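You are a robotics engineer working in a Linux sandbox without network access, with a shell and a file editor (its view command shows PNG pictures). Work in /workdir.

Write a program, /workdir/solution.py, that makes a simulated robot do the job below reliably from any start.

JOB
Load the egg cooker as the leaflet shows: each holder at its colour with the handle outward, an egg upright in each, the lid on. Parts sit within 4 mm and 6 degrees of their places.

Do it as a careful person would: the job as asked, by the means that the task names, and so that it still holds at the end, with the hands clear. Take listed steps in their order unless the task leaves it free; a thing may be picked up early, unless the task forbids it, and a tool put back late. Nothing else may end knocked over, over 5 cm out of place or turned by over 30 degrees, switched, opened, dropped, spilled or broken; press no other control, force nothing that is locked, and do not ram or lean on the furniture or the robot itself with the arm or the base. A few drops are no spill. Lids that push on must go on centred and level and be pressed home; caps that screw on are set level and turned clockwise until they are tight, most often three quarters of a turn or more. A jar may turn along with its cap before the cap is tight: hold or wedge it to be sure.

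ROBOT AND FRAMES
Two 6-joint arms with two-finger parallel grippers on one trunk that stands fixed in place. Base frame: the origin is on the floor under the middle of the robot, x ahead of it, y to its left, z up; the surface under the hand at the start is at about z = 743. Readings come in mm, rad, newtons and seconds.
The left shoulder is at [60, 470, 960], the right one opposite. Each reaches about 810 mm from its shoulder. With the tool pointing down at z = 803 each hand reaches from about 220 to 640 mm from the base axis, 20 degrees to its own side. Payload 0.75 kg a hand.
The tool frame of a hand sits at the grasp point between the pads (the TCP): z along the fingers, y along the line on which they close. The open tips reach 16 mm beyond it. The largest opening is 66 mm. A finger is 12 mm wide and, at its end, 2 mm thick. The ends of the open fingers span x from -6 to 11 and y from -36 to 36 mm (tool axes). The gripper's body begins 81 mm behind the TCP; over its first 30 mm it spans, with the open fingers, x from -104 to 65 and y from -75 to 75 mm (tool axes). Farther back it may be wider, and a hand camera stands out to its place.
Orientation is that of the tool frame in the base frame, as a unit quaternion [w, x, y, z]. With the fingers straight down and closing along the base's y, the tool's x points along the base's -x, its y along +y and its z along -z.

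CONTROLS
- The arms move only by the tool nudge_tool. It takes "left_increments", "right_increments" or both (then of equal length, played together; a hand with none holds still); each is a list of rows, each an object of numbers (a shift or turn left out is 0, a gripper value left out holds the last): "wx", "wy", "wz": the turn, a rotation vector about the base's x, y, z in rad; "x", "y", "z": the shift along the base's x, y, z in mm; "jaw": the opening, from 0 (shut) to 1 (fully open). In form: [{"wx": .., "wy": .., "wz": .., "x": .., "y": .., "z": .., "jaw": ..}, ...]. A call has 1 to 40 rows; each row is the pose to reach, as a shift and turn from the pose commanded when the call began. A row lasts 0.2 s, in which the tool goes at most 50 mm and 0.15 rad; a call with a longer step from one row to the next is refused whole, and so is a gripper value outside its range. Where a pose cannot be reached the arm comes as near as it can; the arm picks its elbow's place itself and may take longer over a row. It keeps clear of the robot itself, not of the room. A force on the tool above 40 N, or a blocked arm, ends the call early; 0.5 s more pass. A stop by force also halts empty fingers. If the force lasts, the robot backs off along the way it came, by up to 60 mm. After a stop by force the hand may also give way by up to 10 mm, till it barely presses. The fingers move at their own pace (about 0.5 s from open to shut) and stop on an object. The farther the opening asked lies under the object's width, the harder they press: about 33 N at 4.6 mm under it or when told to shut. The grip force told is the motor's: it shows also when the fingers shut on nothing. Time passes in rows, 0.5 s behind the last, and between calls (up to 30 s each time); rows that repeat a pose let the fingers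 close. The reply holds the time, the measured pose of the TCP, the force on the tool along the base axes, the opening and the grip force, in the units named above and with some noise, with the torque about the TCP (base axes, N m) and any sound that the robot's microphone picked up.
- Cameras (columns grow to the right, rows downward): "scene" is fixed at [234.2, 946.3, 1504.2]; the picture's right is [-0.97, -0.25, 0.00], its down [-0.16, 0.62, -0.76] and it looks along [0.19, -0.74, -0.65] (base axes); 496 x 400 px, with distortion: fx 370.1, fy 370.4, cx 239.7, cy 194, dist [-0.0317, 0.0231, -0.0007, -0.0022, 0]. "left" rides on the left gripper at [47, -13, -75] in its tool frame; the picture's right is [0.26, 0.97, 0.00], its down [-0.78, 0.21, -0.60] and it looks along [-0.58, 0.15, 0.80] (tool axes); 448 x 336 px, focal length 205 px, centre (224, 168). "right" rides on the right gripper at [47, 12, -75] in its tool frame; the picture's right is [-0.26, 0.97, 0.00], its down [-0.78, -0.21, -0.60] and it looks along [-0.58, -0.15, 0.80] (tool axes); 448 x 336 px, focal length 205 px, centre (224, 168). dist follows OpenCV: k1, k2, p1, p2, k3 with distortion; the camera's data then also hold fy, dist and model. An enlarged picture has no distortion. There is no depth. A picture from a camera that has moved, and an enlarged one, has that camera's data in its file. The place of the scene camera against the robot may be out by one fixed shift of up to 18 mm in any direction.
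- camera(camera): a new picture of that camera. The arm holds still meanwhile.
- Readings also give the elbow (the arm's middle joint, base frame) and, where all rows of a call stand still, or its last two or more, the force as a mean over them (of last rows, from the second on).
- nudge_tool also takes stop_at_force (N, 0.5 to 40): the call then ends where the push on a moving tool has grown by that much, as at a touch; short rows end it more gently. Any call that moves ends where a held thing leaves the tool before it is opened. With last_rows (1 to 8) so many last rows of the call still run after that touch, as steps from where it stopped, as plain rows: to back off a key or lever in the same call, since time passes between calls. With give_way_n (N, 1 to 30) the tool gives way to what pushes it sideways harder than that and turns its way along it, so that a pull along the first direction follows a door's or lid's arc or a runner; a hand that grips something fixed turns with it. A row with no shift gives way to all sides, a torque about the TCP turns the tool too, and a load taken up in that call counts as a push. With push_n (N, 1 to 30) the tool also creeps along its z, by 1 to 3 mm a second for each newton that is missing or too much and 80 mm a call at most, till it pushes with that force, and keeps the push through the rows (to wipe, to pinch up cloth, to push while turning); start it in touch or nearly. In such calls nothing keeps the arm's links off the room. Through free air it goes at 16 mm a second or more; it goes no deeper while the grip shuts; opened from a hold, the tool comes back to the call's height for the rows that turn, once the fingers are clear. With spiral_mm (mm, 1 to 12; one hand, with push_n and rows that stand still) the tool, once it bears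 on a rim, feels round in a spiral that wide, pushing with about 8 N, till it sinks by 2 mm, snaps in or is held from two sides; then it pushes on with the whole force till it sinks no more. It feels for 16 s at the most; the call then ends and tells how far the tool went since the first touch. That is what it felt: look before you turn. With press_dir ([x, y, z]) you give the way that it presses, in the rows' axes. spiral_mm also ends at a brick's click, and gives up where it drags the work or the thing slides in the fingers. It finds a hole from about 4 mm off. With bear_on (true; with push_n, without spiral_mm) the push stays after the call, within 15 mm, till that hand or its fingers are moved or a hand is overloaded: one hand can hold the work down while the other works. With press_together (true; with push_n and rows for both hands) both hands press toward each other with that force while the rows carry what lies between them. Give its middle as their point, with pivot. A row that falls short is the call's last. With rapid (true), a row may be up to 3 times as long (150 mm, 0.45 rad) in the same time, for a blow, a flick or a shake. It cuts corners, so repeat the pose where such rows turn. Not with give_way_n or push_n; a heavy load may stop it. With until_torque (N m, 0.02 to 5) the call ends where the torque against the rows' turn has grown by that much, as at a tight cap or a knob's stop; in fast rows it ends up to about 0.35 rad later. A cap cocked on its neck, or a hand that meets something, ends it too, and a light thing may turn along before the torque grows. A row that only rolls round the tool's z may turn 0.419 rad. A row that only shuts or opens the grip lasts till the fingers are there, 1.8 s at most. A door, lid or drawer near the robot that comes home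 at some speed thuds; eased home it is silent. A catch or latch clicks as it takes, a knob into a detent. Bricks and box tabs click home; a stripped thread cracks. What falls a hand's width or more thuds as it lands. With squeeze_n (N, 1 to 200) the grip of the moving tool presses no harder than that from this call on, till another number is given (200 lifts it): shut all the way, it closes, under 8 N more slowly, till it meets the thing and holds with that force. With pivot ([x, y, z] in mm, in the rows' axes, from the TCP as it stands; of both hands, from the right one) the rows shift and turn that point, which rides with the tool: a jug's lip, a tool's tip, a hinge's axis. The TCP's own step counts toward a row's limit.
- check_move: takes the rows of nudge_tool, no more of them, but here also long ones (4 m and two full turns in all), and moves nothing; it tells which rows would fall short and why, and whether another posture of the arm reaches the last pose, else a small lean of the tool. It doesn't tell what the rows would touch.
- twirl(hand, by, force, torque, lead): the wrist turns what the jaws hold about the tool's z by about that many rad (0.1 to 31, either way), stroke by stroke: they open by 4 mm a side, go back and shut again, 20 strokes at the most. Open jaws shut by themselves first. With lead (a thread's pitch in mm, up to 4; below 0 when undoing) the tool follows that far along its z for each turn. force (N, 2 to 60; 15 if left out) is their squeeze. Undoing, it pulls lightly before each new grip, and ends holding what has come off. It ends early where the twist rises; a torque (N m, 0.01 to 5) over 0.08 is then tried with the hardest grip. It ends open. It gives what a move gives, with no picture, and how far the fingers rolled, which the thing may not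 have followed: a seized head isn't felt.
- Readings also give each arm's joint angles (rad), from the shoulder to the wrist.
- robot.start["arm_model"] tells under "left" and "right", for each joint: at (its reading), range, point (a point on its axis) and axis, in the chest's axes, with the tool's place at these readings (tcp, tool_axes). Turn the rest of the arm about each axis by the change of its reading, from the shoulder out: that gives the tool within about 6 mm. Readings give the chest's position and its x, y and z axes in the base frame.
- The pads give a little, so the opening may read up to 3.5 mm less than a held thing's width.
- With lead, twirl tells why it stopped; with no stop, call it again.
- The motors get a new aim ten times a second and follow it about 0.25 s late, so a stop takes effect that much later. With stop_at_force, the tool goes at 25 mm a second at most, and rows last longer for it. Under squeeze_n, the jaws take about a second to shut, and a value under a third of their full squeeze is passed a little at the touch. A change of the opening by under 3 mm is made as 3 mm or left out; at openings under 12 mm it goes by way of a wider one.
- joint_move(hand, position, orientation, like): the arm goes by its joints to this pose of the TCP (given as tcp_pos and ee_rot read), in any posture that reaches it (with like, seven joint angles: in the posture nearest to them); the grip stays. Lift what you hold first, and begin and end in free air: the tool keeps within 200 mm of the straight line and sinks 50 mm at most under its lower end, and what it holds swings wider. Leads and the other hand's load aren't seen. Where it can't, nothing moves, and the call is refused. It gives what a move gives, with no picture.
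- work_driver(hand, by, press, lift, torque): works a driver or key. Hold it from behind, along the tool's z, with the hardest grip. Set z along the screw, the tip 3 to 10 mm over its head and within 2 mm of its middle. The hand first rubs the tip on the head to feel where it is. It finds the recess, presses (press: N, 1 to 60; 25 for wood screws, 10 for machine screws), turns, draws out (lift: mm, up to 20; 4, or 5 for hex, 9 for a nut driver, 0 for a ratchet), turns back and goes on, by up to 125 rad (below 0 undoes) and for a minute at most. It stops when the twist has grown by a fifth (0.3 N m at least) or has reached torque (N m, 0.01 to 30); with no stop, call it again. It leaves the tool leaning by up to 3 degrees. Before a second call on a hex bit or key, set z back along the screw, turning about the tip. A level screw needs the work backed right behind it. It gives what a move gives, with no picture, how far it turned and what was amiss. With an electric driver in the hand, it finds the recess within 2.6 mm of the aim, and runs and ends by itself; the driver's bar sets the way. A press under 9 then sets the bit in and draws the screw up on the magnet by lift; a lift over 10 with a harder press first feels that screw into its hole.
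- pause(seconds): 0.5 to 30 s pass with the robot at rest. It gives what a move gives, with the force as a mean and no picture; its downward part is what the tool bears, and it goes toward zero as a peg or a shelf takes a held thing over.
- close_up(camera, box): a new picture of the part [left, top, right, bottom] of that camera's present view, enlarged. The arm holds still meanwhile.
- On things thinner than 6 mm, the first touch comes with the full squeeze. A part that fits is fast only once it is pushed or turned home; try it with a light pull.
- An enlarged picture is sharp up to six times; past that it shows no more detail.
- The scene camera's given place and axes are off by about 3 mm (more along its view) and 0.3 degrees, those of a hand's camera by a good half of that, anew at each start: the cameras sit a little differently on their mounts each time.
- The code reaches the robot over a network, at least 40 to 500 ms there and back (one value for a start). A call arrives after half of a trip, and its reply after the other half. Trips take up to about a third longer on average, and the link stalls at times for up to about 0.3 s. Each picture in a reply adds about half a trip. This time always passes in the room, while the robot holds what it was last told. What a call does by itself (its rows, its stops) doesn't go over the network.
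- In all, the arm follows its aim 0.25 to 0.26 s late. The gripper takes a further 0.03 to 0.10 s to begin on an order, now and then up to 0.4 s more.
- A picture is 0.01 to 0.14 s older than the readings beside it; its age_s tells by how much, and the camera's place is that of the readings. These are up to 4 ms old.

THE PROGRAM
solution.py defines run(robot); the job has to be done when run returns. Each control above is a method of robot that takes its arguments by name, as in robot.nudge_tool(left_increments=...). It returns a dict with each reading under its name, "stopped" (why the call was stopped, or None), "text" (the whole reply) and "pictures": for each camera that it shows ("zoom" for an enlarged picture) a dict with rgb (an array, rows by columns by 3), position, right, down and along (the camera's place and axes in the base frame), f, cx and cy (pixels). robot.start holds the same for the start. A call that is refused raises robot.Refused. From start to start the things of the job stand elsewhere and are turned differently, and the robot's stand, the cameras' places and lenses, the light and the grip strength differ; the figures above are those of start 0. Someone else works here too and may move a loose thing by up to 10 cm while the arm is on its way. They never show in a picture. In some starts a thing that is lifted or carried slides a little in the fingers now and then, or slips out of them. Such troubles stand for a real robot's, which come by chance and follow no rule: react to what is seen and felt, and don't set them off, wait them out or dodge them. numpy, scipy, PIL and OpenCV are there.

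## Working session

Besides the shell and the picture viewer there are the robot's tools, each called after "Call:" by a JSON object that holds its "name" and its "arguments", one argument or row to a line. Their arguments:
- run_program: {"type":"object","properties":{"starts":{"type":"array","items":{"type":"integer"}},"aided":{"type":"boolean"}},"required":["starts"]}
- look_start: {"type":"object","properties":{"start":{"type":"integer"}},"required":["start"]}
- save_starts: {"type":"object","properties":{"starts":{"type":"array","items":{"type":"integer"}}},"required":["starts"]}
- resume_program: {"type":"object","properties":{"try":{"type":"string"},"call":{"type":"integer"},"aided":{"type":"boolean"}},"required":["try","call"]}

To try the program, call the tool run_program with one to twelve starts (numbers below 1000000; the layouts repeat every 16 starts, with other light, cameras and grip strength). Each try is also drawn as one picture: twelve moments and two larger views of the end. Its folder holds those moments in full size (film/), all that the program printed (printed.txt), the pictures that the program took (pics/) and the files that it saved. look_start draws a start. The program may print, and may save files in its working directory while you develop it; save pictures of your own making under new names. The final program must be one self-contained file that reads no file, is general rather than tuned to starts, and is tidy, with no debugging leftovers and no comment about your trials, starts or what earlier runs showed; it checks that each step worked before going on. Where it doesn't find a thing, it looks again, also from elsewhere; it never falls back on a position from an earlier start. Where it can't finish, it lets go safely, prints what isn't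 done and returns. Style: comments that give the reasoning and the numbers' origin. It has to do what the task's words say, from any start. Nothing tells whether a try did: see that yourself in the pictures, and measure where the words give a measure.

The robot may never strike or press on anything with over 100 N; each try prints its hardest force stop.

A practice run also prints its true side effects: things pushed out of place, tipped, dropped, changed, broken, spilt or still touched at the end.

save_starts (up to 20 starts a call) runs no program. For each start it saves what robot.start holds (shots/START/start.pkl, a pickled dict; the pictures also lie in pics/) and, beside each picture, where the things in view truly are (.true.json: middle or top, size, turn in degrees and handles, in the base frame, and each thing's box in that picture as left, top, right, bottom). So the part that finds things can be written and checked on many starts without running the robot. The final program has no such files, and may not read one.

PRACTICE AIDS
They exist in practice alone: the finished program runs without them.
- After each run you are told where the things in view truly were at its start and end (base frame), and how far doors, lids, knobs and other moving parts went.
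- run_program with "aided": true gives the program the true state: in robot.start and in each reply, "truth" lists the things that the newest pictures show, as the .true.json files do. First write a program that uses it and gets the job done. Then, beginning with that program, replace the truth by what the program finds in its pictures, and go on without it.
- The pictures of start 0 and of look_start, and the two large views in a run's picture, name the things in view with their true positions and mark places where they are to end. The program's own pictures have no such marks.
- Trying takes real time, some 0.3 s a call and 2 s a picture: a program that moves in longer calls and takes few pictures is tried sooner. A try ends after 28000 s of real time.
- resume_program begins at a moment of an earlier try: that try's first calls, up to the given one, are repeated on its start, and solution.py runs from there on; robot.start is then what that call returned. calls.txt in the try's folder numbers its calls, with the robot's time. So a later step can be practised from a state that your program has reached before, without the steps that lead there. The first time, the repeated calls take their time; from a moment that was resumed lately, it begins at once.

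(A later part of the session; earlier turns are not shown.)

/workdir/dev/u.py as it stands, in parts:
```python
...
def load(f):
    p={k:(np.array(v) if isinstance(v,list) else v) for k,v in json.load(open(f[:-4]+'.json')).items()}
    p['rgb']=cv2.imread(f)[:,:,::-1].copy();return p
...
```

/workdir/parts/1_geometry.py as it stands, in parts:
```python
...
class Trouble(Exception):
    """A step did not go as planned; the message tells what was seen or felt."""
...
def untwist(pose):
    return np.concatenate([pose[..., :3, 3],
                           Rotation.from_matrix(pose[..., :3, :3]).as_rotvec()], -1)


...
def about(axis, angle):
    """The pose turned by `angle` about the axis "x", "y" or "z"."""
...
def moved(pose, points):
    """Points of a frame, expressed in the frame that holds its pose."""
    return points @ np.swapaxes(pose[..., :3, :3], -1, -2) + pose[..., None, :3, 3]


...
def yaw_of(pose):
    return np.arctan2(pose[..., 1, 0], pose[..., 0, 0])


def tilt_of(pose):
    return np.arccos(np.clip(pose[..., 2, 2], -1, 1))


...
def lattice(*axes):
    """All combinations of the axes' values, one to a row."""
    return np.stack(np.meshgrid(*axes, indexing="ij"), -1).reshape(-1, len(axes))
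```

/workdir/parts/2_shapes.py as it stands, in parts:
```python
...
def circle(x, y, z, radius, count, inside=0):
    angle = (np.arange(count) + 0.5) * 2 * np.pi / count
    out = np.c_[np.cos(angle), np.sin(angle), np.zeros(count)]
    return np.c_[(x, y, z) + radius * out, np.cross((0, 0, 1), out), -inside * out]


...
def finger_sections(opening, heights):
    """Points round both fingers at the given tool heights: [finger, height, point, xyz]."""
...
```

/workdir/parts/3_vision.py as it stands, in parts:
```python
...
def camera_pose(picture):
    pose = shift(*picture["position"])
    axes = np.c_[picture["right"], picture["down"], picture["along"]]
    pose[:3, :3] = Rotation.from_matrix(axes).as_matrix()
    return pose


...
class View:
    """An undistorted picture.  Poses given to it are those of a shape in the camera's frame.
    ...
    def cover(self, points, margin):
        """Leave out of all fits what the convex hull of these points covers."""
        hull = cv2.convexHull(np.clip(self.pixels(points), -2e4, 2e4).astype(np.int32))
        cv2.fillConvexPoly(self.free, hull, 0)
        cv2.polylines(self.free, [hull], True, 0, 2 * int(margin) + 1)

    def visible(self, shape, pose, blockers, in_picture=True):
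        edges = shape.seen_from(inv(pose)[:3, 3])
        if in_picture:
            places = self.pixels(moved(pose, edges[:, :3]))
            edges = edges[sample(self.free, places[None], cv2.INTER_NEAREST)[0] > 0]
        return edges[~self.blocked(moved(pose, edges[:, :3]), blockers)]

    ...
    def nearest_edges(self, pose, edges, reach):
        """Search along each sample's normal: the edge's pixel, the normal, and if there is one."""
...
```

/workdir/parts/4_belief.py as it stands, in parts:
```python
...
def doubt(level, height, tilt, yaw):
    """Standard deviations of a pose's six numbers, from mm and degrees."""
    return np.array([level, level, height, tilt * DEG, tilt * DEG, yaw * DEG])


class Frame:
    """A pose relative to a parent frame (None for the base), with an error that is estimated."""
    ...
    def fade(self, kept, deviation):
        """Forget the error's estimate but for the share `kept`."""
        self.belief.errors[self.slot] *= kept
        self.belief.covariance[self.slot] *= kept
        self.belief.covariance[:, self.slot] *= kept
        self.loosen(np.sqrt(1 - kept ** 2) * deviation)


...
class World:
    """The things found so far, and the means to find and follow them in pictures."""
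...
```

```bash
cd /workdir && cat dev/base1.py dev/u.py; sed -n 1,80p dev/vis0.py; cat mont.py
```

```text
import numpy as np, pickle, cv2
from scipy.spatial.transform import Rotation as Rot
def quat2R(q): return Rot.from_quat([q[1],q[2],q[3],q[0]]).as_matrix()
def rv(v): return Rot.from_rotvec(v).as_matrix()
def logR(R): return Rot.from_matrix(R).as_rotvec()
def Rz(a): c,s=np.cos(a),np.sin(a); return np.array([[c,-s,0],[s,c,0],[0,0,1.]])
def Ry(a): c,s=np.cos(a),np.sin(a); return np.array([[c,0,s],[0,1.,0],[-s,0,c]])
DOWN=np.diag([-1.,1,-1])
SH={'left':np.array([60,470,960.]),'right':np.array([60,-470,960.])}
SG={'left':np.array([-1,1,1,-1,1,-1.]),'right':np.ones(6)}
L1,L2,L3,BEND=305.85,300.0,199.75,0.1960
def fk(h,q):
    A=Rz(q[0]);F=A@Ry(q[1]+q[2]);R=F@Rz(q[3])@Ry(q[4])@Rz(q[5])
    return SH[h]+L1*(A@Ry(q[1]+BEND))[:,2]+L2*F[:,2]+L3*R[:,2],R
def ik(h,p,R,maxr=600):
    w=np.array(p)-L3*R[:,2]-SH[h];d=np.linalg.norm(w)
    if d>maxr: return None
    a=np.arctan2(w[1],w[0]);e=np.arccos((d*d-L1*L1-L2*L2)/(2*L1*L2))
    u=np.arctan2(np.hypot(w[0],w[1]),w[2])-np.arctan2(L2*np.sin(e),L1+L2*np.cos(e))
    W=(Rz(a)@Ry(u+e)).T@R
    q=np.array([a,u-BEND,e+BEND,np.arctan2(W[1,2],W[0,2]),np.arccos(W[2,2]),np.arctan2(W[2,1],-W[2,0])])
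    if q[1]>1.19 or q[4]>2.15 or abs(q[5])>3 or abs(q[3])>2: return None
    return q
def tool(yaw,tilt=0,az=0):
    a=np.radians(az)
    return rv(np.radians(tilt)*np.array([np.sin(a),-np.cos(a),0]))@rv([0,0,np.radians(yaw)])@DOWN
def proj(p,X):
    X=np.atleast_2d(X)-p['position']
    x=X@p['right'];y=X@p['down'];z=X@p['along']
    x=x/z;y=y/z
    if p.get('dist') is not None:
        k1,k2,p1,p2,k3=p['dist'];r=x*x+y*y;g=1+k1*r+k2*r*r+k3*r**3
        x,y=x*g+2*p1*x*y+p2*(r+2*x*x),y*g+p1*(r+2*y*y)+2*p2*x*y
    return np.c_[p['f']*x+p['cx'],p.get('fy',p['f'])*y+p['cy']]
def joints(r,h): return np.array(r[h+'_joint angles'])[[0,1,3,4,5,6]]*SG[h]
class Ex:
    def __init__(s,robot):
        s.r=robot;s.last=robot.start;s.log=[('start',robot.start)];s.v=False
        s.q={h:joints(s.last,h) for h in SH}
        for h in SH:
            p,R=fk(h,s.q[h]);p=p+[0,0,15]-.03*(p-SH[h])*[1,1,0];x=Rot.from_matrix(R).as_quat()
            s.last=robot.joint_move(hand=h,position=[float(a) for a in p],orientation=[float(a) for a in x[[3,0,1,2]]]);s.q[h]=ik(h,p,R,606)
    def goq(s,h,q,jaw=None,step=40,rot=.13,hold=2,**kw):
        q=np.array(q,float);q0=s.q[h]
        if np.abs(q-q0).sum()>2.8:
            s.goq(h,(q+q0)/2,jaw,step,rot,0);return s.goq(h,q,jaw,step,rot,hold,**kw)
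        p0,R0=fk(h,q0)
        for n in range(1,39):
            P=[fk(h,q0+(q-q0)*i/n) for i in range(n+1)]
            if all(np.linalg.norm(a[0]-b[0])<step and np.linalg.norm(logR(b[1]@R0.T)-logR(a[1]@R0.T))<rot for a,b in zip(P,P[1:])): break
        rows=[]
        for p,R in P[1:]+[P[-1]]*hold:
            row=dict(zip(['x','y','z','wx','wy','wz'],map(float,np.r_[p-p0,logR(R@R0.T)])))
            if jaw is not None: row['jaw']=jaw
            rows.append(row)
        r=s.r.nudge_tool(**{h+'_increments':rows},**kw);s.last=r
        s.q[h]=q
        odd=[l for l in r['text'].split('\n') if 'reach' in l or 'stopped' in l or 'sound' in l]
        if r['stopped']: s.q[h]=ik(h,np.array(r[h+'_tcp_pos']),quat2R(r[h+'_ee_rot']),606)
        if s.v or odd: print('go',h,np.round(p),'err',np.round(np.array(r[h+'_tcp_pos'])-p,1),np.round(1000*(joints(r,h)-q)),'F',r[h+'_wrist_force'],'w',r[h+'_width'],odd)
        s.log.append(('go',dict(r,hand=h,q=q)))
        return r
    def go(s,h,p,R,**kw):
        q=ik(h,p,R)
        if q is None: print('unreachable',p);return None
        return s.goq(h,q,**kw)
    def pic(s,c,tag=''):
        r=s.r.camera(camera=c);s.log.append(('pic',dict(r,cam=c,tag=tag,q=dict(s.q),state={k:v for k,v in s.last.items() if k!='pictures'})));return r
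    def zoom(s,c,box,tag=''):
        r=s.r.close_up(camera=c,box=[int(b) for b in box]);s.log.append(('zoom',dict(r,cam=c,tag=tag,box=box,q=dict(s.q),state={k:v for k,v in s.last.items() if k!='pictures'})));return r
    def szoom(s,X,size,tag=''):
        p=s.r.start['pictures']['scene'];u=proj(p,X)[0];w=max(42,size*p['f']/((np.array(X)-p['position'])@p['along'])/2)
        u=np.clip(u,[w,w*.8],[496-w,400-w*.8])
        return s.zoom('scene',[u[0]-w,u[1]-w*.8,u[0]+w,u[1]+w*.8],tag)
    def save(s): pickle.dump(s.log,open('log.pkl','wb'))
import json,cv2,numpy as np,pickle,glob,sys
sys.path.insert(0,'/workdir');sys.path.insert(0,'/workdir/dev')
from mont import mont
from base0 import proj,quat2R,rv,logR,tool
np.set_printoptions(precision=2,suppress=True,linewidth=160)
def load(f):
    p={k:(np.array(v) if isinstance(v,list) else v) for k,v in json.load(open(f[:-4]+'.json')).items()}
    p['rgb']=cv2.imread(f)[:,:,::-1].copy();return p
def ray(p,u):
    d=p['right']*(u[0]-p['cx'])/p['f']+p['down']*(u[1]-p['cy'])/p.get('fy',p['f'])+p['along'];return d
def onz(p,u,z):
    d=ray(p,u);return p['position']+d*(z-p['position'][2])/d[2]
def height(p,ub,ut,z0):
    B=onz(p,ub,z0);d=ray(p,ut);t=(B-p['position'])[:2]@d[:2]/(d[:2]@d[:2]);return (p['position']+t*d)[2]-z0
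def crop(f,box,s,out=None):
    im=cv2.imread(f) if isinstance(f,str) else f
    x0,y0,x1,y1=box;c=cv2.resize(im[y0:y1,x0:x1],None,fx=s,fy=s,interpolation=cv2.INTER_CUBIC)
    if out: cv2.imwrite(out,c)
    return c
from u import *
from scipy.optimize import least_squares
from scipy.sparse import lil_matrix
def pose(R=np.eye(3),p=(0,0,0)):
    T=np.eye(4);T[:3,:3]=R;T[:3,3]=p;return T
def flat(x,y,z,yaw): return pose(rv([0,0,yaw]),(x,y,z))
def ap(T,X): return X@T[:3,:3].T+T[:3,3]
inv=np.linalg.inv
def twist(d): return pose(rv(d[3:]),d[:3])
class View:
    def __init__(s,p):
        s.rgb=p['rgb'];s.img=cv2.GaussianBlur(p['rgb'].astype(np.float32),(0,0),.7)
        R=np.c_[p['right'],p['down'],p['along']];u,_,v=np.linalg.svd(R)
        s.T=pose(u@v,p['position']);s.f=p['f'];s.c=np.array([p['cx'],p['cy']])-.5;s.free=np.ones(s.rgb.shape[:2],np.uint8)
    def px(s,X): return s.f*X[...,:2]/np.maximum(X[...,2:],1)+s.c
def line(a,b,n,bright=None):
    a,b=np.array(a,float),np.array(b,float);t=(np.arange(n)+.5)/n;d=(b-a)/np.linalg.norm(b-a)
    return np.c_[a+np.outer(t,b-a),np.tile(d,(n,1)),np.tile(bright if bright is not None else (0,0,0),(n,1))]
def rect(cx,cy,hx,hy,z,nx,ny,pol=0):
    o=[]
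    for s in(-1,1):
        o+=[line((cx-hx,cy+s*hy,z),(cx+hx,cy+s*hy,z),nx,(0,-s*pol,0)),line((cx+s*hx,cy-hy,z),(cx+s*hx,cy+hy,z),ny,(-s*pol,0,0))]
    return np.vstack(o)
def circle(cx,cy,r,z,n,pol=0):
    a=(np.arange(n)+.5)*2*np.pi/n;c,s,o=np.cos(a),np.sin(a),0*a
    return np.c_[cx+r*c,cy+r*s,o+z,-s,c,o,-pol*c,-pol*s,o]
def hidden(P,eye,boxes):
    if not len(boxes): return np.zeros(len(P),bool)
    B=np.array(boxes,float);d=eye-P;d[np.abs(d)<1e-9]=1e-9
    a=(B[None,:,:3]+.15-P[:,None])/d[:,None];b=(B[None,:,3:]-.15-P[:,None])/d[:,None]
    t0=np.minimum(a,b).max(2);t1=np.maximum(a,b).min(2)
    return ((t0<t1)&(t1>0)&(t0<1)).any(1)
def outline(support,centre,eye,n):
    v=centre-eye;v/=np.linalg.norm(v);a=np.cross(v,[.3,.9,.1]);a/=np.linalg.norm(a);b=np.cross(v,a)
    t=np.arange(n)*2*np.pi/n;N0=np.outer(np.cos(t),a)+np.outer(np.sin(t),b);N=N0
    for _ in range(3):
        P=support(N);N=N0-np.outer(((P-eye)*N0).sum(1)/((P-eye)@v),v);N/=np.linalg.norm(N,axis=1)[:,None]
    P=support(N);Q=np.roll(P,-1,0);L=np.linalg.norm(np.cross(Q-P,v),axis=1)+1e-9
    s=np.r_[0,np.cumsum(L)];w=(np.arange(n)+.5)/n*s[-1];i=np.searchsorted(s,w)-1
    X=P[i]+(Q-P)[i]*((w-s[i])/L[i])[:,None];D=np.cross(N[i]+np.roll(N,-1,0)[i],X-eye)
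    return np.c_[X,D/np.linalg.norm(D,axis=1)[:,None],0*X]
def measure(v,T,E,boxes,L):
    eye=inv(T)[:3,3];u=v.px(ap(T,E[:,:3]));t=v.px(ap(T,E[:,:3]+.1*E[:,3:6]))-u;t/=np.linalg.norm(t,axis=1)[:,None]+1e-12
    n=t[:,::-1]*[-1,1];pol=np.sign(((v.px(ap(T,E[:,:3]+.1*E[:,6:9]))-u)*n).sum(1))
    h,w=v.free.shape;ok=(u[:,0]>3)&(u[:,0]<w-4)&(u[:,1]>3)&(u[:,1]<h-4)&~hidden(E[:,:3],eye,boxes)
    ui=np.clip(np.round(u).astype(int),0,[w-1,h-1]);ok&=v.free[ui[:,1],ui[:,0]]>0
    s=np.arange(-L-1,L+1.01,.5);pr=0
    for k in(-1,0,1):
        m=(u[:,None]+k*t[:,None]+s[None,:,None]*n[:,None]).astype(np.float32);pr=pr+cv2.remap(v.img,m,None,cv2.INTER_CUBIC,borderMode=cv2.BORDER_REPLICATE)/3
    d=pr[:,2:]-pr[:,:-2];g=np.where(pol[:,None]==0,np.sqrt((d*d).mean(2)),d.mean(2)*pol[:,None])
    c=g[:,1:-1];pk=(c>=g[:,2:])&(c>g[:,:-2])&(c>2);ss=s[2:-2]
    sc=np.where(pk,np.sqrt(np.maximum(c,0))*np.exp(-.5*(ss/(.7*L))**2),0);j=sc.argmax(1);i=np.arange(len(j))
    a,b,c=g[i,j],g[i,j+1],g[i,j+2];off=ss[j]+.25*(a-c)/np.minimum(a-2*b+c,-1e-6)
    return u,n,off,ok&(sc.max(1)>0),ok
def fit(v,T,model,Ls=(20,12,7,4,3),sig=(30,30,30,.1,.1,.1)):
    W0=np.diag(1/np.array(sig)**2.);T0=T
    for L in Ls:
        E,B=model(inv(T)[:3,3]);u,n,off,ok,vis=measure(v,T,E,B,L);P=E[ok,:3];n=n[ok];tg=u[ok]+n*off[ok,None]
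        for it in range(6):
            X=ap(T,P);r=((tg-v.px(X))*n).sum(1)
            g=v.f/X[:,2:]*np.c_[n,-(n*X[:,:2]).sum(1)/X[:,2]]@T[:3,:3];J=np.c_[g,np.cross(P,g)]
            c=max(L*.5*.7**it,.5);w=1/(1+(r/c)**2)**2/c**2
            D=inv(T0)@T;d0=np.r_[D[:3,3],logR(D[:3,:3])]
            H=J.T@(J*w[:,None])+W0;T=T@twist(np.linalg.solve(H,J.T@(w*r)-W0@d0))
    return T,(np.abs(r)<1).sum()/max(vis.sum(),1),H
def draw(v,T,model,s=1):
    im=cv2.resize((255*(v.rgb[:,:,::-1]/255.)**.7).astype(np.uint8),None,fx=s,fy=s,interpolation=cv2.INTER_CUBIC);E,B=model(inv(T)[:3,3]);u,n,off,ok,vis=measure(v,T,E,B,3)
    for p,o,k in zip(u[vis],off[vis],ok[vis]): cv2.circle(im,tuple(np.round(((p+.5)*s-.5)*16).astype(int)),12,(0,255,0) if k and abs(o)<1 else (0,0,255),-1,cv2.LINE_AA,4)
    return im
def bundle(views,Ts,mk,par,fixed=(),rounds=(8,5,3,2)):
    names=[k for k in par if k not in fixed];par=dict(par);Ts=list(Ts)
    for L in rounds:
        obs=[]
        for i,v in enumerate(views):
            Ts[i]=fit(v,Ts[i],lambda e:mk(par,e),(L,),(3,3,3,.02,.02,.02))[0];eye=inv(Ts[i])[:3,3]
            E,B=mk(par,eye);u,n,off,ok,vis=measure(v,Ts[i],E,B,L)
            dE=[(mk(dict(par,**{k:par[k]+.01}),eye)[0]-E)[ok,:3]/.01 for k in names]
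            obs.append((E[ok,:3],np.array(dE),n[ok],(u+n*off[:,None])[ok]))
        K=len(names)
        def res(x):
import sys,cv2,numpy as np
def mont(files,out,cols=3,scale=1):
    ims=[cv2.imread(f) if isinstance(f,str) else f for f in files]
    h=max(i.shape[0] for i in ims); w=max(i.shape[1] for i in ims)
    rows=(len(ims)+cols-1)//cols
    M=np.zeros((rows*h,cols*w,3),np.uint8)
    for k,i in enumerate(ims):
        M[k//cols*h:k//cols*h+i.shape[0],k%cols*w:k%cols*w+i.shape[1]]=i
        if isinstance(files[k],str): cv2.putText(M,files[k].split('/')[-1][:-4],(k%cols*w+3,k//cols*h+12),0,.4,(0,255,255),1)
    if scale!=1: M=cv2.resize(M,None,fx=scale,fy=scale,interpolation=cv2.INTER_AREA if scale<1 else cv2.INTER_CUBIC)
    cv2.imwrite(out,M)
if __name__=='__main__':
    mont(sys.argv[4:],sys.argv[1],int(sys.argv[2]),float(sys.argv[3]))
```

View /workdir/start0/pics/000_scene.png

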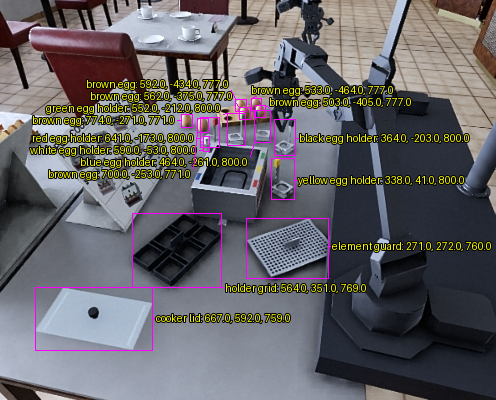

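```bash
cd /workdir && export OMP_NUM_THREADS=1 && python3 -c "
import pickle,numpy as np
L=pickle.load(open('runs/006_start0/log.pkl','rb'))
for k,r in L:
    print(k,r.get('cam'),r.get('tag'),r.get('box'),{n:(p['rgb'].shape,round(p['f'],1),round(p['cx'],1),round(p['cy'],1)) for n,p in (r.get('pictures') or {}).items()})
import pprint
t=L[0][1]['truth']
pprint.pprint(t if not isinstance(t,list) else t[:4])
print(L[0][1]['pictures']['scene'].keys())
"; ls runs/006_start0 runs/006_start0/pics
```

```text
start None None None {'scene': ((400, 496, 3), 370.1, 239.7, 194.0), 'right': ((336, 448, 3), 205.1, 224.0, 168.0), 'left': ((336, 448, 3), 205.1, 224.0, 168.0)}
go None None None {}
pic left survey None {'left': ((336, 448, 3), 205.1, 224.0, 168.0)}
go None None None {}
pic left survey None {'left': ((336, 448, 3), 205.1, 224.0, 168.0)}
go None None None {}
go None None None {}
pic right survey None {'right': ((336, 448, 3), 205.1, 224.0, 168.0)}
go None None None {}
pic right survey None {'right': ((336, 448, 3), 205.1, 224.0, 168.0)}
go None None None {}
pic scene clear None {'scene': ((400, 496, 3), 370.1, 239.7, 194.0)}
zoom scene tile [np.float64(157.8143385309096), np.float64(128.9747747011728), np.float64(285.83325641321625), np.float64(231.3899090070181)] {'zoom': ((394, 496, 3), 1416.4, 319.4, 252.5)}
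zoom scene tile [np.float64(169.54221686118856), np.float64(216.28378696154675), np.float64(331.68674982978655), np.float64(345.99941333642516)] {'zoom': ((394, 496, 3), 1121.2, 215.6, -66.6)}
zoom scene tile [np.float64(48.70461324613868), np.float64(199.04668962105947), np.float64(202.5332478354756), np.float64(322.10959729252903)] {'zoom': ((394, 496, 3), 1177.8, 614.6, -16.0)}
zoom scene tile [np.float64(48.30436868221565), np.float64(245.9720859000588), np.float64(240.83926130714215), np.float64(400.0)] {'zoom': ((394, 496, 3), 929.8, 489.5, -128.2)}
zoom scene tile [np.float64(222.0006691222867), np.float64(101.74951498125975), np.float64(335.9694168192292), np.float64(192.92451313881375)] {'zoom': ((394, 496, 3), 1598.6, 79.1, 402.9)}
zoom scene tile [np.float64(158.82520992629313), np.float64(94.04631004883854), np.float64(268.84430579004703), np.float64(182.06158673984166)] {'zoom': ((394, 496, 3), 1655.4, 367.4, 447.8)}
zoom scene tile [np.float64(224.46747090143944), np.float64(81.89014518461408), np.float64(323.17682213022783), np.float64(160.8576261676448)] {'zoom': ((394, 496, 3), 1836.8, 78.9, 562.7)}
zoom scene tile [np.float64(171.09342577292384), np.float64(79.11156940707468), np.float64(268.46512716101455), np.float64(157.00893051754724)] {'zoom': ((394, 496, 3), 1864.5, 349.4, 580.2)}
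[{'centre': [271.0, 272.0, 760.0],
  'foot_top_z': [743.0, 777.0],
  'name': 'element guard',
  'size': [200.0, 138.0, 34.0],
  'tilt': 0,
  'yaw': 39.0},
 {'centre': [564.0, 351.0, 769.0],
  'foot_top_z': [743.0, 795.0],
  'name': 'holder grid',
  'size': [199.0, 137.0, 52.0],
  'tilt': 0,
  'yaw': 69.0},
 {'centre': [641.0, -173.0, 800.0],
  'foot_top_z': [743.0, 857.0],
  'name': 'red egg holder',
  'size': [50.0, 60.0, 114.0],
  'tilt': 0,
  'yaw': 75.0},
 {'centre': [503.0, -405.0, 777.0],
  'foot_top_z': [749.0, 806.0],
  'name': 'brown egg',
  'size': [43.0, 43.0, 57.0],
  'tilt': 0,
  'yaw': -63.0}]
dict_keys(['position', 'right', 'down', 'along', 'f', 'cx', 'cy', 'fy', 'dist', 'model', 'age_s', 'rgb'])
runs/006_start0:
calls.txt
film
film.png
log.pkl
pics
printed.txt
solution.py

runs/006_start0/pics:
000_left.json
000_left.png
000_right.json
000_right.png
000_scene.json
000_scene.png
004_left.json
004_left.png
007_left.json
007_left.png
011_right.json
011_right.png
013_right.json
013_right.png
016_scene.json
016_scene.png
017_zoom.json
017_zoom.png
018_zoom.json
018_zoom.png
019_zoom.json
019_zoom.png
020_zoom.json
020_zoom.png
021_zoom.json
021_zoom.png
022_zoom.json
022_zoom.png
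023_zoom.json
023_zoom.png
024_zoom.json
024_zoom.png
```

```bash
cd /workdir && cat > parts/5_arm.py <<'EOF'
# ---------------------------------------------------------------------------- cameras and arms

class Camera(Frame):
    def __init__(self, robot, name, belief, parent, deviation):
        picture = robot.start["pictures"][name]
        pose = camera_pose(picture)
        super().__init__(belief, parent, inv(parent.pose) @ pose if parent else pose, deviation)
        self.robot, self.name = robot, name
        self.focal, self.centre = picture["f"], np.array([picture["cx"], picture["cy"]])
        self.size = np.array(picture["rgb"].shape[1::-1])

    def view(self, points, per_mm):
        """A picture of the points with so many pixels to a mm, stitched from close-ups."""
        seen = moved(inv(self.pose), points)
        pixels = seen[:, :2] / np.maximum(seen[:, 2:], 30) * self.focal + self.centre
        zoom = np.clip(per_mm * seen[:, 2].max() / self.focal, 1, 6)   # no detail past six times
        tile = self.size / zoom
        low = np.clip(pixels.min(0), 0, self.size - tile / 2)
        high = np.clip(pixels.max(0), low + tile / 2, self.size)
        counts = np.ceil((high - low) / (0.92 * tile))   # the overlap allows for the distortion
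        size, centre = ((high - low) * zoom).astype(int), (self.centre - low) * zoom
        canvas = np.zeros((size[1], size[0], 4), np.uint8)
        hull = cv2.convexHull(np.float32(pixels))
        for index in lattice(np.arange(counts[0]), np.arange(counts[1])):
            middle = low + (index + 0.5) * (high - low) / counts
            if cv2.pointPolygonTest(hull, middle.tolist(), True) < -0.4 * norm(tile):
                continue
            corner = np.clip(middle - tile / 2, 0, self.size - tile)
            part = np.round(np.r_[corner, corner + tile]).astype(int).tolist()
            picture = self.robot.close_up(camera=self.name, box=part)["pictures"]["zoom"]
            scale = zoom * self.focal / picture["f"]
            offset = centre - 0.5 - scale * (np.array([picture["cx"], picture["cy"]]) - 0.5)
            layer = cv2.warpAffine(cv2.cvtColor(np.uint8(picture["rgb"]), cv2.COLOR_RGB2RGBA),
                                   np.c_[scale * np.eye(2), offset], size.tolist(),
                                   flags=cv2.INTER_CUBIC)
            filled = cv2.erode(layer[..., 3], np.ones((5, 5))) == 255
            canvas[filled] = layer[filled]
        view = View(canvas[..., :3], zoom * self.focal, centre, self)
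        view.free &= cv2.erode(canvas[..., 3], np.ones((11, 11))) > 0
        return view


# The arm as `arm_model` describes it: the upper arm is cranked by BEND, the wrist is spherical.
UPPER_ARM, FOREARM, HAND_LENGTH, BEND = 305.85, 300.0, 199.75, 0.196
LOWEST = np.array([-2.6, -1.7, BEND + 0.16, -2.2, 0.15, -3.04])     # short of the joints' stops,
HIGHEST = np.array([2.6, 1.215, 3.0, 2.2, 2.19, 3.04])              # a straight elbow or wrist
PARKED = np.array([1.3, -0.6, 1.9, 0, 1.5, 0])      # swung outward, clear of the scene's view
SLACK = doubt(0.6, 0.6, 0.1, 0.1)   # what constant joint offsets leave unexplained at the tool


class Arm(Frame):
    """One arm.  As a frame it is the tool, and its six errors are those of the joint readings.

    Joint angles here leave out the reading's idle third one, and count alike on both sides.
    """

    def __init__(self, robot, world, side):
        super().__init__(world.belief, None, None, DEG * np.array([0.7, 0.7, 0.7, 2.5, 2.5, 2.5]))
        sign = 1 if side == "left" else -1
        self.robot, self.world, self.side = robot, world, side
        self.shoulder = np.array([60.0, 470 * sign, 960])
        self.mirror = np.array([-sign, 1, 1, -sign, 1, -sign])
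        self.parked = PARKED * (sign, 1, 1, 1, 1, 1)
        self.held = self.command = None
        self.read(robot.start)
        self.tool = Frame(world.belief, self, np.eye(4), SLACK)
        self.camera = Camera(robot, side, world.belief, self.tool, doubt(1.7, 2.2, 0.2, 0.2))

    def read(self, reply):
        self.reply = reply
        self.reading = np.delete(reply[f"{self.side}_joint angles"], 2) * self.mirror
        self.opening = reply[f"{self.side}_width"]

    @property
    def joints(self):
        return self.reading + self.belief.errors[self.slot]

    @property
    def local(self):
        return self.forward(self.joints)[0]

    def forward(self, joints):
        """The tool's pose and the places of the wrist and the elbow."""
        turn, lift, bend, roll, pitch, spin = np.moveaxis(joints, -1, 0)
        upper_arm = about("z", turn) @ about("y", lift + BEND)
        forearm = about("z", turn) @ about("y", lift + bend)
        tool = forearm @ about("z", roll) @ about("y", pitch) @ about("z", spin)
        elbow = self.shoulder + UPPER_ARM * upper_arm[..., :3, 2]
        wrist = elbow + FOREARM * forearm[..., :3, 2]
        tool[..., :3, 3] = wrist + HAND_LENGTH * tool[..., :3, 2]
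        return tool, wrist, elbow

    def inverse(self, tool):
        """The joint angles, elbow up; beyond the arm's reach they lie outside the limits."""
        x, y, z = np.moveaxis(tool[..., :3, 3] - HAND_LENGTH * tool[..., :3, 2] - self.shoulder, -1, 0)
        bend = np.arccos(np.clip((x * x + y * y + z * z - UPPER_ARM ** 2 - FOREARM ** 2)
                                 / (2 * UPPER_ARM * FOREARM), -1, 1))
        turn = np.arctan2(y, x)
        lift = (np.arctan2(np.hypot(x, y), z)
                - np.arctan2(FOREARM * np.sin(bend), UPPER_ARM + FOREARM * np.cos(bend)))
        hand = about("y", -lift - bend) @ about("z", -turn) @ tool
        return np.stack([turn, lift - BEND, bend + BEND, np.arctan2(hand[..., 1, 2], hand[..., 0, 2]),
                         tilt_of(hand), np.arctan2(hand[..., 2, 1], -hand[..., 2, 0])], -1)

    def lead(self, joints, directions):
        """By how much the command has to lead the joints, against gravity and friction.

        Weights (kg), softness (rad per N m) and friction (rad) are fitted to slow moves.
        """
        def energy(angles):
            tool, wrist, elbow = self.forward(angles)
            return 0.00981 * (0.86 * elbow[..., 2] + 0.88 * wrist[..., 2] + 0.32 * tool[..., 2, 3])
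        load = (energy(joints[:, None] + 1e-4 * np.eye(6)) - energy(joints)[:, None]) / 1e-4
        friction = (3.7, 3.2, 4.5, 2.5, 2, 4.5) + np.abs(load) * (0, 1.25, 1.1, 0, 0, 0)
        return (load * (0, 2.8, 2.8, 4, 4, 0) + directions * friction) / 1000

    def take_over(self):
        """Rows count from the commanded pose, which is known only once it has been given."""
        self.command = self.reading - (0, 0.06, 0, 0, 0, 0)     # a little up
        pose = self.forward(self.command)[0]
        turn = np.roll(Rotation.from_matrix(pose[:3, :3]).as_quat(), 1)
        self.read(self.robot.joint_move(hand=self.side, position=pose[:3, 3].tolist(),
                                        orientation=turn.tolist()))

    def send(self, commands, opening=None, **options):
        """One call of nudge_tool, with a row for each set of commanded joint angles."""
        start, poses = self.forward(self.command)[0], self.forward(commands)[0]
        steps = np.c_[poses[:, :3, 3] - start[:3, 3], untwist(poses @ inv(start))[:, 3:]]
        jaw = {} if opening is None else {"jaw": float(np.clip(opening / 66, 0, 1))}
        rows = [dict(zip(("x", "y", "z", "wx", "wy", "wz"), step), **jaw) for step in steps.tolist()]
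        before = self.reading
        self.read(self.robot.nudge_tool(**{f"{self.side}_increments": rows}, **options))
        self.command = commands[-1]
        self.tool.fade(0.98 * np.exp(-norm(self.reading - before)), SLACK)
        debug_send(self, commands, opening, options)  # DEBUG
        short = any("out of reach" in key for key in self.reply)
        if self.reply["stopped"] or short:
            self.command = self.reading
            raise Trouble(f"the {self.side} arm stopped: {self.reply['stopped'] or 'out of reach'}")

    def follow(self, path, pace=45.0, opening=None):
        """Move through true joint angles, with the tool going up to `pace` mm in a row."""
        track = [self.joints]
        for goal in path:
            poses = self.forward(np.linspace(track[-1], goal, 21))[0]
            steps = untwist(inv(poses[:-1]) @ poses[1:])
            rows = 20 * max(norm(steps[:, :3], axis=1).max() / pace,
                            norm(steps[:, 3:], axis=1).max() / 0.09)
            track += list(np.linspace(track[-1], goal, int(rows) + 2)[1:])
        track = np.array(track) - self.belief.errors[self.slot]
        directions = np.clip(np.diff(track, axis=0) / 0.001, -1, 1)
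        commands = np.clip(track[1:] + self.lead(track[1:], directions), LOWEST, HIGHEST)
        # A call's turn is a single rotation vector, so it has to stay well under half a turn.
        for part in np.array_split(commands, np.ceil(len(commands) / 26)):
            self.send(part, opening)

    def look(self):
        """A picture from the hand's camera, without what the fingers hide."""
        picture = self.robot.camera(camera=self.side)["pictures"][self.side]
        view = View(picture["rgb"], self.camera.focal, self.camera.centre, self.camera)
        for finger in finger_sections(self.opening, FINGER[:, 0]):
            for piece in np.concatenate([finger[:-1], finger[1:]], 1):
                view.cover(moved(inv(self.camera.local), piece), 8)
        return view


EOF
cat > parts/debug.py <<'EOF'
import pickle, time, os
np.set_printoptions(precision=1, suppress=True, linewidth=170)
DBG = dict(n=0, draw=True, cand=False, send=False, fit=True, dir='.')
def overlay(view, items, scale=2):
    im = np.clip(255 * (np.clip(view.image, 0, 255) / 255) ** 0.7, 0, 255).astype(np.uint8)[:, :, ::-1].copy()
    im[view.free == 0] = im[view.free == 0] // 2 + np.uint8([50, 0, 0])
    im = cv2.resize(im, None, fx=scale, fy=scale, interpolation=cv2.INTER_CUBIC)
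    for shape, pose, blockers in items:
        edges = view.visible(shape, pose, blockers)
        if len(edges) < 2: continue
        t, n, f = view.nearest_edges(pose, edges, 3)
        px = view.pixels(moved(pose, edges[:, :3]))
        ok = f & (np.abs(((t - px) * n).sum(1)) < 1.2)
        for p, k in zip(px, ok):
            cv2.circle(im, tuple(int(a) for a in np.round(((p + .5) * scale - .5) * 16)), 18 if scale > 1 else 12, (0, 255, 0) if k else (0, 0, 255), -1, cv2.LINE_AA, 4)
    return im
def debug_fit(view, thing, pose, blockers, quality, hits, step, surprise):
    DBG['n'] += 1
    if DBG['fit']:
        print(f"   fit#{DBG['n']} {view.camera.name} {thing}: q={quality:.2f} hits={hits} step={step[:3]} {step[3:] / DEG} s={surprise:.0f}")
    if DBG['draw']:
        im = overlay(view, [(thing.shape, pose, blockers)], 2 if view.image.shape[1] < 600 else 1)
        if view.image.shape[1] >= 600:
            c = view.pixels(moved(pose, thing.shape.corners)); lo = np.maximum(c.min(0) - 40, 0).astype(int); hi = (c.max(0) + 40).astype(int)
            im = im[lo[1]:max(hi[1], lo[1] + 5), lo[0]:max(hi[0], lo[0] + 5)]
        if im.size: cv2.imwrite(f"{DBG['dir']}/fit{DBG['n']:03d}.jpg", im, [cv2.IMWRITE_JPEG_QUALITY, 85])
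def debug_cand(view, shape, pose, quality, hits, needed):
    if DBG['cand']:
        w = view.camera.pose @ pose
        print(f"      cand {NAMES[shape]} {w[:3, 3]} yaw {yaw_of(w) / DEG:.0f} q={quality:.2f} hits={hits}/{needed:.0f}")
def debug_send(arm, commands, opening, options):
    r = arm.reply
    odd = [l for l in r['text'].split('\n') if 'reach' in l or 'stopped' in l or 'sound' in l or 'heard' in l]
    if DBG['send'] or odd:
        print(f"      send {arm.side} t={r['time']} rows={len(commands)} tcp={arm.tool.pose[:3, 3]} F={r[arm.side + '_wrist_force']} w={arm.opening} g={r[arm.side + '_finger_force']}", odd or '')


EOF
cat > build.py <<'EOF'
"""python3 build.py [final | extra.py ...]  -> solution.py ; also writes dev/lib.py"""
import sys,glob,re
parts=sorted(glob.glob('/workdir/parts/[0-9]*.py'))
src=''.join(open(p).read() for p in parts)
dbg=open('/workdir/parts/debug.py').read()
open('/workdir/dev/lib.py','w').write(src+'\n'+dbg)
if sys.argv[1:]==['final']:
    out=''.join(l for l in src.splitlines(True) if not l.rstrip().endswith('# DEBUG')).rstrip()+'\n'
elif sys.argv[1:]==['lib']: sys.exit()
else:
    out=src+'\n'+dbg+''.join(open(p).read() for p in sys.argv[1:])
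compile(out,'solution.py','exec')
open('/workdir/solution.py','w').write(out)
print(len(out.splitlines()),'lines')
EOF
cat > dev/t_mosaic.py <<'EOF'
def run(robot):
    world = World()
    scene = Camera(robot, "scene", world.belief, None, doubt(10, 10, 0.3, 0.3))
    arms = [Arm(robot, world, s) for s in ("left", "right")]
    for a in arms:
        a.take_over()
    for a in arms:
        a.follow([np.r_[a.joints[0], a.parked[1:]], a.parked], 35)
    pts = lattice(WORK_AREA[::2], WORK_AREA[1::2], (735, 900))
    t = time.process_time()
    class Rec:
        def __init__(s): s.p = []
        def close_up(s, **k):
            r = robot.close_up(**k); s.p.append((k, r)); return r
    rec = scene.robot = Rec()
    v = scene.view(pts, 1.0)
    print('tiles', len(rec.p), v.image.shape, time.process_time() - t)
    full = robot.camera(camera='scene')
    pickle.dump(dict(start=robot.start, tiles=rec.p, full=full, joints=[a.reading for a in arms]), open('mosaic.pkl', 'wb'))
    cv2.imwrite('mosaic.jpg', overlay(v, [], 1))
EOF
python3 build.py dev/t_mosaic.py
```

```text
982 lines
```

Call:
{"name": "run_program", "arguments": {
  "starts": [0],
  "aided": true
}}

```text
start 0: the program ran to its end; ended at 20 s after 26 calls; force stops 0; side effects: none; picture: runs/009_start0/film.png
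truly, at the start (base frame, mm): element guard middle [271.0, 272.0, 760.0], turned 39.0 degrees; holder grid middle [564.0, 351.0, 769.0], turned 69.0 degrees; red egg holder middle [641.0, -173.0, 800.0], turned 75.0 degrees; brown egg middle [503.0, -405.0, 777.0], turned -63.0 degrees; yellow egg holder middle [338.0, 41.0, 800.0], turned -119.0 degrees; brown egg middle [533.0, -464.0, 777.0], turned -63.0 degrees; green egg holder middle [552.0, -212.0, 800.0], turned 117.0 degrees; brown egg middle [562.0, -375.0, 777.0], turned -63.0 degrees; blue egg holder middle [464.0, -261.0, 800.0], turned -83.0 degrees; brown egg middle [592.0, -434.0, 777.0], turned -63.0 degrees; white egg holder middle [590.0, -53.0, 800.0], turned -50.0 degrees; brown egg middle [774.0, -271.0, 771.0], turned -164.0 degrees; black egg holder middle [364.0, -203.0, 800.0], turned 152.0 degrees; brown egg middle [700.0, -253.0, 771.0], turned -104.0 degrees; cooker lid middle [667.0, 592.0, 759.0], turned -176.0 degrees
truly, at the end (base frame, mm): element guard middle [271.0, 272.0, 760.0], turned 39.0 degrees; holder grid middle [564.0, 351.0, 769.0], turned 69.0 degrees; red egg holder middle [641.0, -173.0, 800.0], turned 75.0 degrees; brown egg middle [503.0, -405.0, 777.0], turned -63.0 degrees; yellow egg holder middle [338.0, 41.0, 800.0], turned -119.0 degrees; brown egg middle [533.0, -464.0, 777.0], turned -63.0 degrees; green egg holder middle [552.0, -212.0, 800.0], turned 117.0 degrees; brown egg middle [562.0, -375.0, 777.0], turned -63.0 degrees; blue egg holder middle [464.0, -261.0, 800.0], turned -83.0 degrees; brown egg middle [592.0, -434.0, 777.0], turned -63.0 degrees; white egg holder middle [590.0, -53.0, 800.0], turned -50.0 degrees; brown egg middle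 [774.0, -271.0, 771.0], turned -164.0 degrees; black egg holder middle [364.0, -203.0, 800.0], turned 152.0 degrees; brown egg middle [700.0, -253.0, 771.0], turned -104.0 degrees; cooker lid middle [667.0, 592.0, 759.0], turned -176.0 degrees
tiles 19 (1778, 1749, 3) 0.7791595179999999
```

```bash
cd /workdir && python3 mont.py v/a.png 1 0.55 runs/009_start0/mosaic.jpg
```

```text
(no output)
```

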